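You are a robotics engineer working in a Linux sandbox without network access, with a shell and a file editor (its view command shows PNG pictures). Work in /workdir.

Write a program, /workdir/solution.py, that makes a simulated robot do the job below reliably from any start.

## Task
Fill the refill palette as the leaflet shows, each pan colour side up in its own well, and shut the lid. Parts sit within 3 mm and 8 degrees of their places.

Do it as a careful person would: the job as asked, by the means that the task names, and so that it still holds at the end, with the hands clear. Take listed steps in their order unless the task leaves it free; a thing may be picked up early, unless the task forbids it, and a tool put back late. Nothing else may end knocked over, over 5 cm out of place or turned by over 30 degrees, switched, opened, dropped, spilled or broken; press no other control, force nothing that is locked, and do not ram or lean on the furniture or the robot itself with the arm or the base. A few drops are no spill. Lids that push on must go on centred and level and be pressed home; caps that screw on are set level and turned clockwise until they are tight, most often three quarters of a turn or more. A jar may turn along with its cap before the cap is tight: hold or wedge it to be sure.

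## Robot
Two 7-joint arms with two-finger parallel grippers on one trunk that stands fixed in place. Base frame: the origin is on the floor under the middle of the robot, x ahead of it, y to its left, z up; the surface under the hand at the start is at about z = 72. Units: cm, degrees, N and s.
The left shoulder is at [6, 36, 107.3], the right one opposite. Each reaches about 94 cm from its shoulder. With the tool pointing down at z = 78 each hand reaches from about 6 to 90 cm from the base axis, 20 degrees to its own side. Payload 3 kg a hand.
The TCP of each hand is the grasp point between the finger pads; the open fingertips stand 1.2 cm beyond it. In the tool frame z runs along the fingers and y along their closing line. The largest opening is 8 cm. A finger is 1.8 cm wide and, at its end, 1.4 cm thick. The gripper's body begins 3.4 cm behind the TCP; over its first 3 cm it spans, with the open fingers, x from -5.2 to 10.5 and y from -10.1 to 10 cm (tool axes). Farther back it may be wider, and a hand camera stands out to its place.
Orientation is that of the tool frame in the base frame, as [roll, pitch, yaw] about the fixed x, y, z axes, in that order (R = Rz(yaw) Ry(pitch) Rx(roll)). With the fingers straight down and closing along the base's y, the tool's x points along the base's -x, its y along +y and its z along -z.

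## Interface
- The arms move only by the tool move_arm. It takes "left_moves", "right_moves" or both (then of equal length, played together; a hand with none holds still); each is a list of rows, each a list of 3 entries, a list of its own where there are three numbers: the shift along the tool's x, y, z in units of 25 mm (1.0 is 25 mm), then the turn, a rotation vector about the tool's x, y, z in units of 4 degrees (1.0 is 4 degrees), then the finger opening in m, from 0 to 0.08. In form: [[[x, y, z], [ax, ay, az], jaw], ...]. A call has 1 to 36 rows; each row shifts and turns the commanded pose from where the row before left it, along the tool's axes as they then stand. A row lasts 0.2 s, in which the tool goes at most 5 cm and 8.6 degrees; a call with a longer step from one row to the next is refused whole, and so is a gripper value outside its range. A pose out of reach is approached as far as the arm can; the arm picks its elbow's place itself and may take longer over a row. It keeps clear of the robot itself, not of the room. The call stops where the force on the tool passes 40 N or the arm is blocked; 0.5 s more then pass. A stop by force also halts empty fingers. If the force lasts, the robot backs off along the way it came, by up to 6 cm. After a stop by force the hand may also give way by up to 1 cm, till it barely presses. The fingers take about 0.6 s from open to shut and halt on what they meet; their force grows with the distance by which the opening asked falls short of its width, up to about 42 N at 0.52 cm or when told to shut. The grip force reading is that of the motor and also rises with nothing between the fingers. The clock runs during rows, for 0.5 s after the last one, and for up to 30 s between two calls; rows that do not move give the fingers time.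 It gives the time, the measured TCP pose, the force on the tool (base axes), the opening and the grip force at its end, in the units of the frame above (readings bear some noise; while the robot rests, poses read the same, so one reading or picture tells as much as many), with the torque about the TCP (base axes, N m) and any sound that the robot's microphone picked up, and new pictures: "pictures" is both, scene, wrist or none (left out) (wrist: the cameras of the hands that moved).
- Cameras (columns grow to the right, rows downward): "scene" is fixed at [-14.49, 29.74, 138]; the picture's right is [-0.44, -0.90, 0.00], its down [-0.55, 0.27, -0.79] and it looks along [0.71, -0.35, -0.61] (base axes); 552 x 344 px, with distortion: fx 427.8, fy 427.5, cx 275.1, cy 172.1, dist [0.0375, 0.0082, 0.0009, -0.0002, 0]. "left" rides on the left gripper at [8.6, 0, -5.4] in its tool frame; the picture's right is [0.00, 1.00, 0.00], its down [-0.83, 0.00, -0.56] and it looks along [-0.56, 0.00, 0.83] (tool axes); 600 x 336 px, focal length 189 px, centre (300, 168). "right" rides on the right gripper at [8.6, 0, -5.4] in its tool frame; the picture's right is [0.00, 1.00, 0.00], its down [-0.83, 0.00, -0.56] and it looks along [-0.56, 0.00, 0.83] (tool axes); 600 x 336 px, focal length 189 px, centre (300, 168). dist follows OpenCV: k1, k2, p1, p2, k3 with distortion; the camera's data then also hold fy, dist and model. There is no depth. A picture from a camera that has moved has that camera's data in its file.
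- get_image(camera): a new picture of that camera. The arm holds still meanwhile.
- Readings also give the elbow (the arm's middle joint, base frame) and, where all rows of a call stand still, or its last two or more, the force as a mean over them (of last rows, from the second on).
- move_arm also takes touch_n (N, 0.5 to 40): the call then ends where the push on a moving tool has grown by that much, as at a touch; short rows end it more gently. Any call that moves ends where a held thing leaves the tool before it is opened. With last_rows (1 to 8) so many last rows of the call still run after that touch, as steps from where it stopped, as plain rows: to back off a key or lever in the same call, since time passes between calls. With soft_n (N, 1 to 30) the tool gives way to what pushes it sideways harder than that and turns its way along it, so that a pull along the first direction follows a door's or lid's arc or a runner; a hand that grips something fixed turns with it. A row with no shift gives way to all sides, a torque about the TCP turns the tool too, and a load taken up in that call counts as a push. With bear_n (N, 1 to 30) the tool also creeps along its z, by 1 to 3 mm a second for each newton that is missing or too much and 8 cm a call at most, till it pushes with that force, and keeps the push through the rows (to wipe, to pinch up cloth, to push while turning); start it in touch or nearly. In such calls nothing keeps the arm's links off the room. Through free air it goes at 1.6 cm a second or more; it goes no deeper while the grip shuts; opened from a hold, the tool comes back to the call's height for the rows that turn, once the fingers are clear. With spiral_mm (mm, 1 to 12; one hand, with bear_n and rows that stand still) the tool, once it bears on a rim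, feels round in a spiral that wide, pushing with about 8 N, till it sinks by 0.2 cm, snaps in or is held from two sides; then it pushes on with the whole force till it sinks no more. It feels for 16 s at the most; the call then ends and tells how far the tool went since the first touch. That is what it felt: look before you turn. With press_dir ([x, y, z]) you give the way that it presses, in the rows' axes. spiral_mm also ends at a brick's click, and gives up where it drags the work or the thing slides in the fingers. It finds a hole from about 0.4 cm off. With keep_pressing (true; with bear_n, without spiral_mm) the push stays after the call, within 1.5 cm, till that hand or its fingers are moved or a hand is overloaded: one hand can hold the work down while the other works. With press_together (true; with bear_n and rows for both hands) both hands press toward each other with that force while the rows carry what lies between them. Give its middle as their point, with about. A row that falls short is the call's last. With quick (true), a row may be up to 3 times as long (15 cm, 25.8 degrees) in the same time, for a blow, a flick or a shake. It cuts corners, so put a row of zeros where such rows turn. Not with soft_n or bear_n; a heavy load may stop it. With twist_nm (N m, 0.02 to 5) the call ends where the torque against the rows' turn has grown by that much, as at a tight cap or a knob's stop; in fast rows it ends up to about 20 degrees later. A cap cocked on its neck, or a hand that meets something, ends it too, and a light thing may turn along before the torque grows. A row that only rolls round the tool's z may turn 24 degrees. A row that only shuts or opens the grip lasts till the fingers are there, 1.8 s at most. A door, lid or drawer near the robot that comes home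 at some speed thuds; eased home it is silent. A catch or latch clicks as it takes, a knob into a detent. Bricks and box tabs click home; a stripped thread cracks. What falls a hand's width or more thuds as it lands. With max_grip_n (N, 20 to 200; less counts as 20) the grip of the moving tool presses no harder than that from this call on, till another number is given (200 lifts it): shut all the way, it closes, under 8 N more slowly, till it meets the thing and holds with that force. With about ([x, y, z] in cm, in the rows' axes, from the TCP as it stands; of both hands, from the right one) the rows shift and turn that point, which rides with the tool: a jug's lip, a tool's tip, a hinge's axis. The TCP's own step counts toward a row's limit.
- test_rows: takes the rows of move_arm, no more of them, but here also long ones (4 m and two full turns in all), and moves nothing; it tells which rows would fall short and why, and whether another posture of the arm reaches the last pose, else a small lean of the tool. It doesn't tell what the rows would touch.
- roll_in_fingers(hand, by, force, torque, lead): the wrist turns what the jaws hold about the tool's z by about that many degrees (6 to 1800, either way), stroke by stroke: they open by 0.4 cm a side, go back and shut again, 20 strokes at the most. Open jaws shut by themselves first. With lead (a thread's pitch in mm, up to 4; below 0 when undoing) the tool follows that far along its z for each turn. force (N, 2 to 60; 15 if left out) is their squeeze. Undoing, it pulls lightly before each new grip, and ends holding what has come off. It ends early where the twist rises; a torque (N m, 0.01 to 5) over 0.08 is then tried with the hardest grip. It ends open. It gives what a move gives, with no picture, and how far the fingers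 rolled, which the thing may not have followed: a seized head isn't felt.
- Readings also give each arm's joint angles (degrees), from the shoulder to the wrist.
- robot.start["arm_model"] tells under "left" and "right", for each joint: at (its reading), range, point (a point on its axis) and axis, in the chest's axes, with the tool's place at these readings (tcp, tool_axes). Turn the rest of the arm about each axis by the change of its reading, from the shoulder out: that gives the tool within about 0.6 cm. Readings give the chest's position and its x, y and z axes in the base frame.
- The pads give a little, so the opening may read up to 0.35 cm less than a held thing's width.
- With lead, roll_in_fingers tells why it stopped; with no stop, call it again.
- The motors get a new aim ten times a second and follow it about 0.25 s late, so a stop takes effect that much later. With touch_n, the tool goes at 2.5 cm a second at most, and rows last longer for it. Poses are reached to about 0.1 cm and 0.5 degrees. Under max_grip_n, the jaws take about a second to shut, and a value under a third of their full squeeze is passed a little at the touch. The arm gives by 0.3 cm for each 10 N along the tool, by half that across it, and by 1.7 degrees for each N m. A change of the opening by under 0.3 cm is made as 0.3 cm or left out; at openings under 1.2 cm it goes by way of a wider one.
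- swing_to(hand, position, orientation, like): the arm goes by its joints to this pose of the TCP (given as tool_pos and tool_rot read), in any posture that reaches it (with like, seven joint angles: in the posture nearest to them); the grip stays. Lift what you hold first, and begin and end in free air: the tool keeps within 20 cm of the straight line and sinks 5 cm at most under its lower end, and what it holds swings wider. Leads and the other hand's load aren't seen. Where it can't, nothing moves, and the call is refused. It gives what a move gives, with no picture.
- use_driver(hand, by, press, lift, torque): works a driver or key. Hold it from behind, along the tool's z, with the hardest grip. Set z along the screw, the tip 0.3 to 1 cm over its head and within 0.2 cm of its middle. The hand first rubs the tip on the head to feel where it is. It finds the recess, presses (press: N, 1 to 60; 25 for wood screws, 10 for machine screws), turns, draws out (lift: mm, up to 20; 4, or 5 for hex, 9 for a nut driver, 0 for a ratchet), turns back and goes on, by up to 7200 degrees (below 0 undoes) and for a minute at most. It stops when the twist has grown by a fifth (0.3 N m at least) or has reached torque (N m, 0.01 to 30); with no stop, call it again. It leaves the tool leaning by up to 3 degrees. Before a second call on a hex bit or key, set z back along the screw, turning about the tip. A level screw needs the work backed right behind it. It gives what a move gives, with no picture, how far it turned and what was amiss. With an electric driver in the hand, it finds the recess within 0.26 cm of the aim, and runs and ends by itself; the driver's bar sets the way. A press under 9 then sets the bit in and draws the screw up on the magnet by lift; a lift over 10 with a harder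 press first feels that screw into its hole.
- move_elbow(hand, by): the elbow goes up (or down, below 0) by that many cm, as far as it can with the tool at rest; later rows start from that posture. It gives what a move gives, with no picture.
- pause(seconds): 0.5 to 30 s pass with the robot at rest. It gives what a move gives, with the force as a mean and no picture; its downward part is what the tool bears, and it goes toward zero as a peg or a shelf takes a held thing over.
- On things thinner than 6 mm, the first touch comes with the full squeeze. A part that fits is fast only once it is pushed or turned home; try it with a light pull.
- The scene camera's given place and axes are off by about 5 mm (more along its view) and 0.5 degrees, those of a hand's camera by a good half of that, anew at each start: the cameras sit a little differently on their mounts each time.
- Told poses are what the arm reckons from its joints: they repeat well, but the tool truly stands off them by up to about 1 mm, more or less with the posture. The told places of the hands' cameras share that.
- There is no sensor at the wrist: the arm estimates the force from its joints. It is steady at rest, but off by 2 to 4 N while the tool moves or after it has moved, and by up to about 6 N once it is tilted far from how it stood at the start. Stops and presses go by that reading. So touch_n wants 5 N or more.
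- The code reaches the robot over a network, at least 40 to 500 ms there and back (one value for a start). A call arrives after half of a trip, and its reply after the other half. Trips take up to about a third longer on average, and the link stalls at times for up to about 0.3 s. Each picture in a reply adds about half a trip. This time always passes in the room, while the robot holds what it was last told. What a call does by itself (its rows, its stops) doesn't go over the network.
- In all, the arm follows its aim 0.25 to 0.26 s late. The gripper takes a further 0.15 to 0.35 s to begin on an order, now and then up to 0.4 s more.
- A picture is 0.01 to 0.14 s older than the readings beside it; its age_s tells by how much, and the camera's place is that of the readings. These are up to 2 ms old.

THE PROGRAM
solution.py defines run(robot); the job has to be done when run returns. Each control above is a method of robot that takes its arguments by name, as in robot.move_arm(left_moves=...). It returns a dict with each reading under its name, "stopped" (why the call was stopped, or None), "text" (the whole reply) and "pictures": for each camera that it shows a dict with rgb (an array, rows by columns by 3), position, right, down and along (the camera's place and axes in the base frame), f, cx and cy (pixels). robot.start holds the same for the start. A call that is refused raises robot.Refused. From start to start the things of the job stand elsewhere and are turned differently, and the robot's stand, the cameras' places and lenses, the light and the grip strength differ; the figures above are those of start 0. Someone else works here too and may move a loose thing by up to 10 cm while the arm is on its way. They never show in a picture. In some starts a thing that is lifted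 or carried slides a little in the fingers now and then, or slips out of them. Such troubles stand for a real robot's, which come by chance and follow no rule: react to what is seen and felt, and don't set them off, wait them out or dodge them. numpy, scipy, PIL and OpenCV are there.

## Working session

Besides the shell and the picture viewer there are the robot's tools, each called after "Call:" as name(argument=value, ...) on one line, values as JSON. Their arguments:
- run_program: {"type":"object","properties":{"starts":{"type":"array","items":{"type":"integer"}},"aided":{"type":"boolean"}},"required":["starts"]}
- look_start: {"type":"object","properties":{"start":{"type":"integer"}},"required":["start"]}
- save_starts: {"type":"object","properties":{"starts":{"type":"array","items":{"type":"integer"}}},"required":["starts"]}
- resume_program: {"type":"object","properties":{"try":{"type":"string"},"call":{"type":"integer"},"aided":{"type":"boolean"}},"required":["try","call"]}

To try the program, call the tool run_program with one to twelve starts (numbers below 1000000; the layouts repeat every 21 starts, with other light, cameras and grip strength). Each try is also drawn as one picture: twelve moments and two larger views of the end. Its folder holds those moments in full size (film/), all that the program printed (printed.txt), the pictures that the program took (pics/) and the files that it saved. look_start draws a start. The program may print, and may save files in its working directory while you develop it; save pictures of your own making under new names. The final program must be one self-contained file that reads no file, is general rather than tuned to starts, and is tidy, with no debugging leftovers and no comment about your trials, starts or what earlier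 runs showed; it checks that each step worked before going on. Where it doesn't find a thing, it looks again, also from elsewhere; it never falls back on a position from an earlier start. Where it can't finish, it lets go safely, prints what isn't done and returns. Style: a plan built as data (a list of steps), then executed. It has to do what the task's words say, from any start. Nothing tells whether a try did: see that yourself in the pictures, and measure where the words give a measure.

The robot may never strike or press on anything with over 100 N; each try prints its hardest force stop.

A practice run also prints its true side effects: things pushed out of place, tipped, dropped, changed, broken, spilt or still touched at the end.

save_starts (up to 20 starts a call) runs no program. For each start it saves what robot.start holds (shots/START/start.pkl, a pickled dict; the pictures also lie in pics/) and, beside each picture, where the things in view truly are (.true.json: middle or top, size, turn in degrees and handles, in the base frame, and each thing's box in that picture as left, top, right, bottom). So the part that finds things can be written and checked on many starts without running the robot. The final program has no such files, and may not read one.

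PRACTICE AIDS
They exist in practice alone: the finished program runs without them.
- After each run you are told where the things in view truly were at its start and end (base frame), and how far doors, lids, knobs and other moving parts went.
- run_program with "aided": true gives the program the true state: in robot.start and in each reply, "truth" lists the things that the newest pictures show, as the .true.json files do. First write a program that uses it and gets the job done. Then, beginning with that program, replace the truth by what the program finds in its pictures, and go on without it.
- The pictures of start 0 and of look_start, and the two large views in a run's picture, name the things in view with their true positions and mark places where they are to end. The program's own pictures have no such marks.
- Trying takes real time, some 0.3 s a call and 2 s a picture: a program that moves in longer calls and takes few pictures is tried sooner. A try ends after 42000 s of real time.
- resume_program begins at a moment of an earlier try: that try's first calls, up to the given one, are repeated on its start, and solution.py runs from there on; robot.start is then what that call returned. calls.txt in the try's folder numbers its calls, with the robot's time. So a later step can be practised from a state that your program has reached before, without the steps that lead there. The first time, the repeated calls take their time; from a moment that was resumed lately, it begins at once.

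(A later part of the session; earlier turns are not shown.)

View /workdir/v/c0.png

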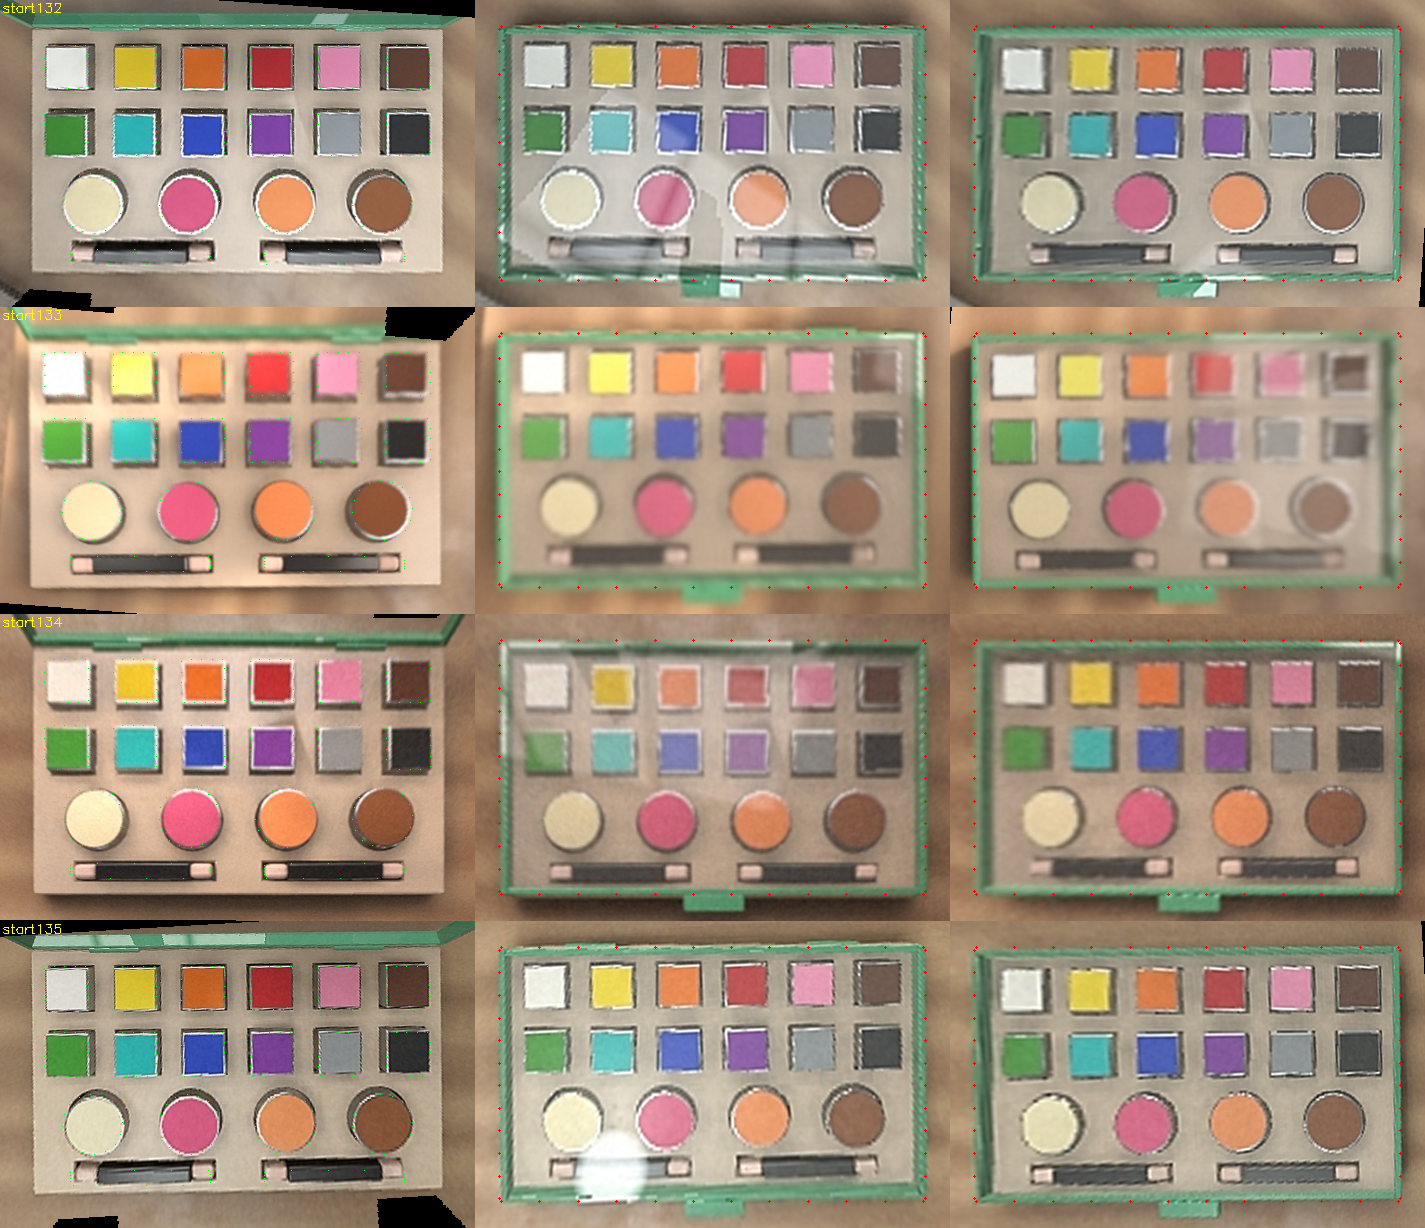

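View /workdir/v/c1.png

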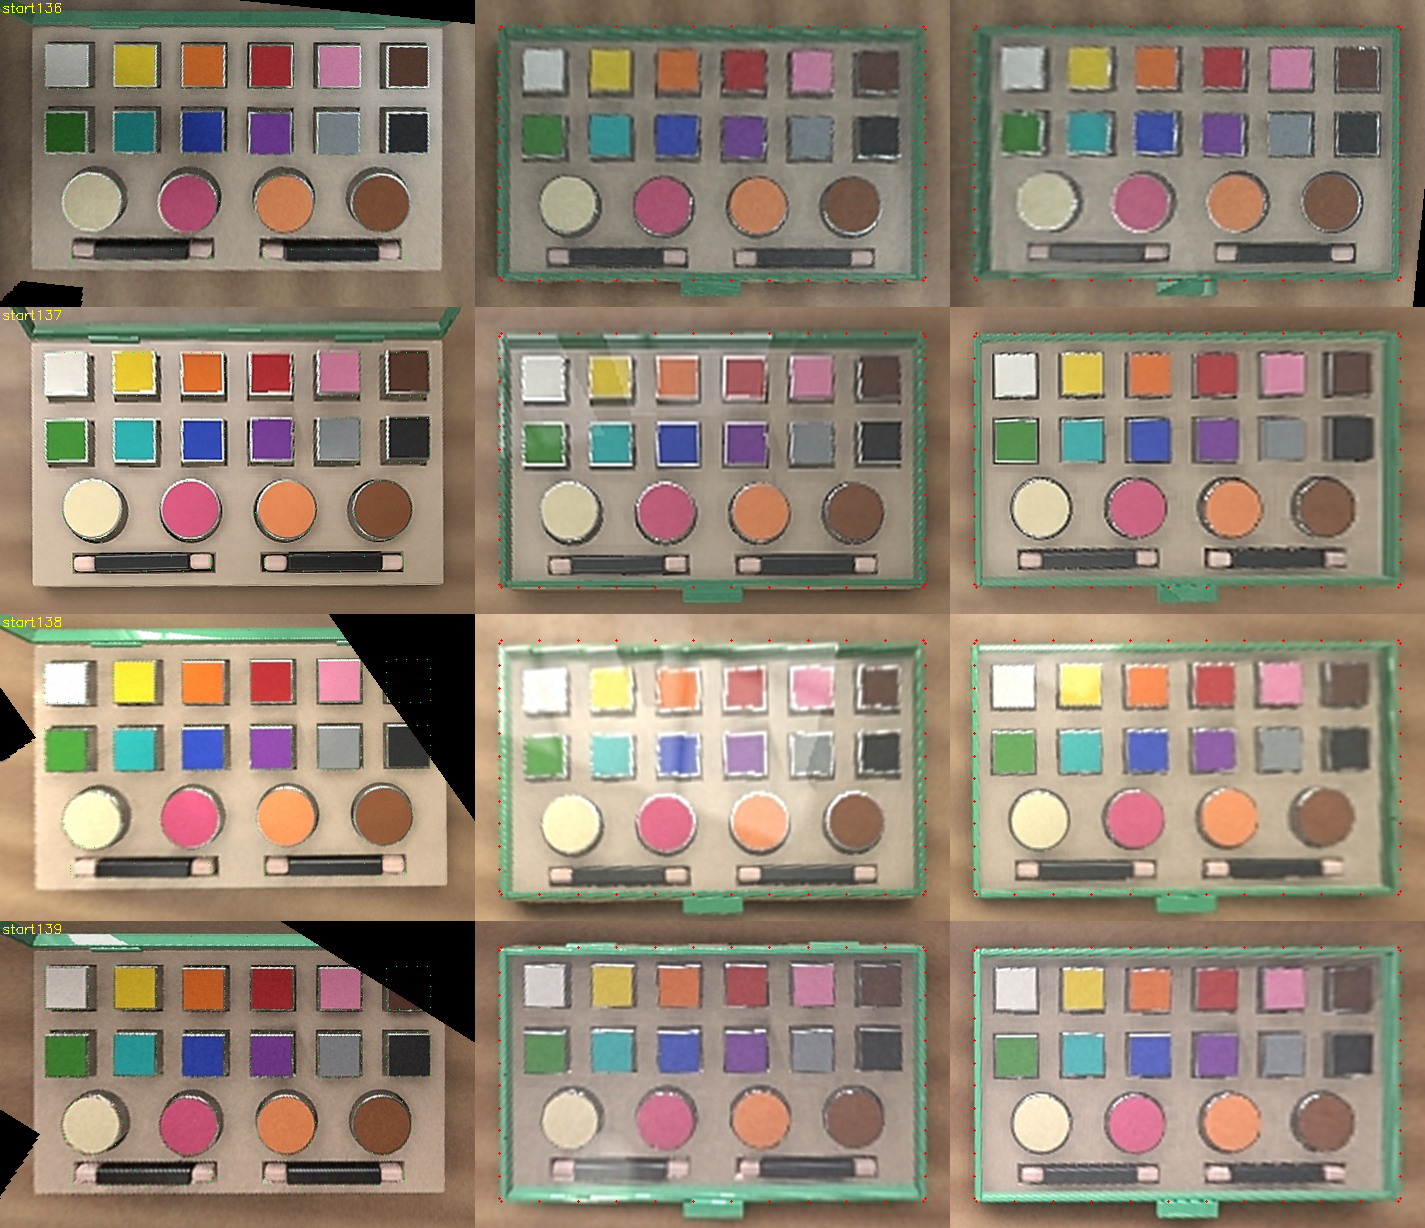

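View /workdir/v/c2.png

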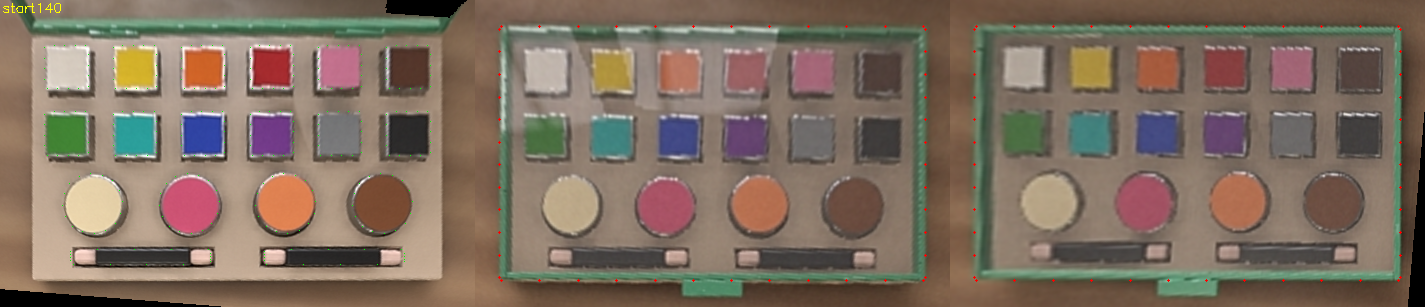

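```bash
cd /workdir && python -m py_compile solution.py && wc -l solution.py && grep -nE "open\(|pickle|imwrite|imread|np\.load|np\.save|truth|TODO|DEBUG" solution.py; grep -nE "^import|^from" solution.py; sed -n 1,30p solution.py; tail -60 solution.py
```

```text
2141 solution.py
6:import copy
7:from collections import Counter
8:from dataclasses import dataclass, replace
9:from functools import partial
10:from itertools import product
12:import cv2
13:import numpy as np
14:from scipy import ndimage
15:from scipy.optimize import least_squares, linear_sum_assignment
16:from scipy.sparse import csr_matrix
17:from scipy.sparse.csgraph import dijkstra
18:from scipy.spatial import ConvexHull, cKDTree
19:from scipy.spatial.transform import Rotation, Slerp
"""Fill the refill palette and shut its lid.

Units are cm and degrees. A "spot" is (x, y, z, yaw) of a thing. The palette's
own frame has its origin in the middle of the tray and +y toward the hinge.
"""
import copy
from collections import Counter
from dataclasses import dataclass, replace
from functools import partial
from itertools import product

import cv2
import numpy as np
from scipy import ndimage
from scipy.optimize import least_squares, linear_sum_assignment
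from scipy.sparse import csr_matrix
from scipy.sparse.csgraph import dijkstra
from scipy.spatial import ConvexHull, cKDTree
from scipy.spatial.transform import Rotation, Slerp

# ------------------------------------------------------------------ the things

TABLE = 72.0
FLOOR = TABLE + 0.65                   # floor of the wells
DECK = TABLE + 1.15                    # top of the tray
TRAY = np.array([12.8, 7.6])           # half sizes of the tray
TRAY_COLOUR = np.array([192.0, 171.0, 150.0])
STICK_COLOUR = (55, 52, 49)
TIN_COLOUR = np.array([150.0, 148.0, 142.0])    # a pan's underside, where it does not glint
TABLE_SHADE = 0.75                     # brightness of the table against the tray
            self.set_down(hand, move.target if self.astray(hand.hold.well) else move.source)
        if hand.in_doubt and self.lid is not None:
            hand.in_doubt = False
            self.survey()

    def withdraw(self):
        self.recover()
        self.go(self.active, self.active.rest, 8.0)


# -------------------------------------------------------------------- the plan


@dataclass(frozen=True)
class Step:
    aim: str
    action: object
    arguments: tuple = ()
    tries: int = 4
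    needs: str = ""    # the aim of the step without which this one makes no sense


RAISE, FIND, CHECK = "raise the hands", "find the palette and its parts", "see every part in its well"
PLAN = [
    Step(RAISE, Job.raise_hands),
    Step(FIND, Job.survey, needs=RAISE),
    Step("calibrate the right hand's camera", Job.calibrate_right_hand, tries=2, needs=FIND),
    *[Step(f"set the {well.name} into its well", Job.fill, (well,), tries=7, needs=FIND) for well in WELLS],
    Step(CHECK, Job.inspect, tries=5, needs=FIND),
    Step("shut the lid", Job.shut_lid, needs=CHECK),
    Step("take the hands away", Job.withdraw),
]


def attempt(job, step):
    """Work at a step until it holds. Returns None, or what kept it from being done."""
    reason = None
    for _ in range(step.tries):
        try:
            if reason or job.active.hold:
                job.recover()
            step.action(job, *step.arguments)
            return None
        except (Trouble, job.robot.Refused) as trouble:
            reason = str(trouble)
            print(f"Setback while trying to {step.aim}: {reason}.")
            if isinstance(trouble, Slipped):
                job.lose(trouble.well, trouble.place)
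    return reason


def run(robot):
    job = Job(robot)
    undone = {}
    for step in PLAN:
        reason = "an earlier step is not done" if step.needs in undone else attempt(job, step)
        if reason:
            undone[step.aim] = reason
    print("\n".join(f"Not done: {aim} ({reason})." for aim, reason in undone.items())
          or "The palette is filled and its lid is shut.")
```

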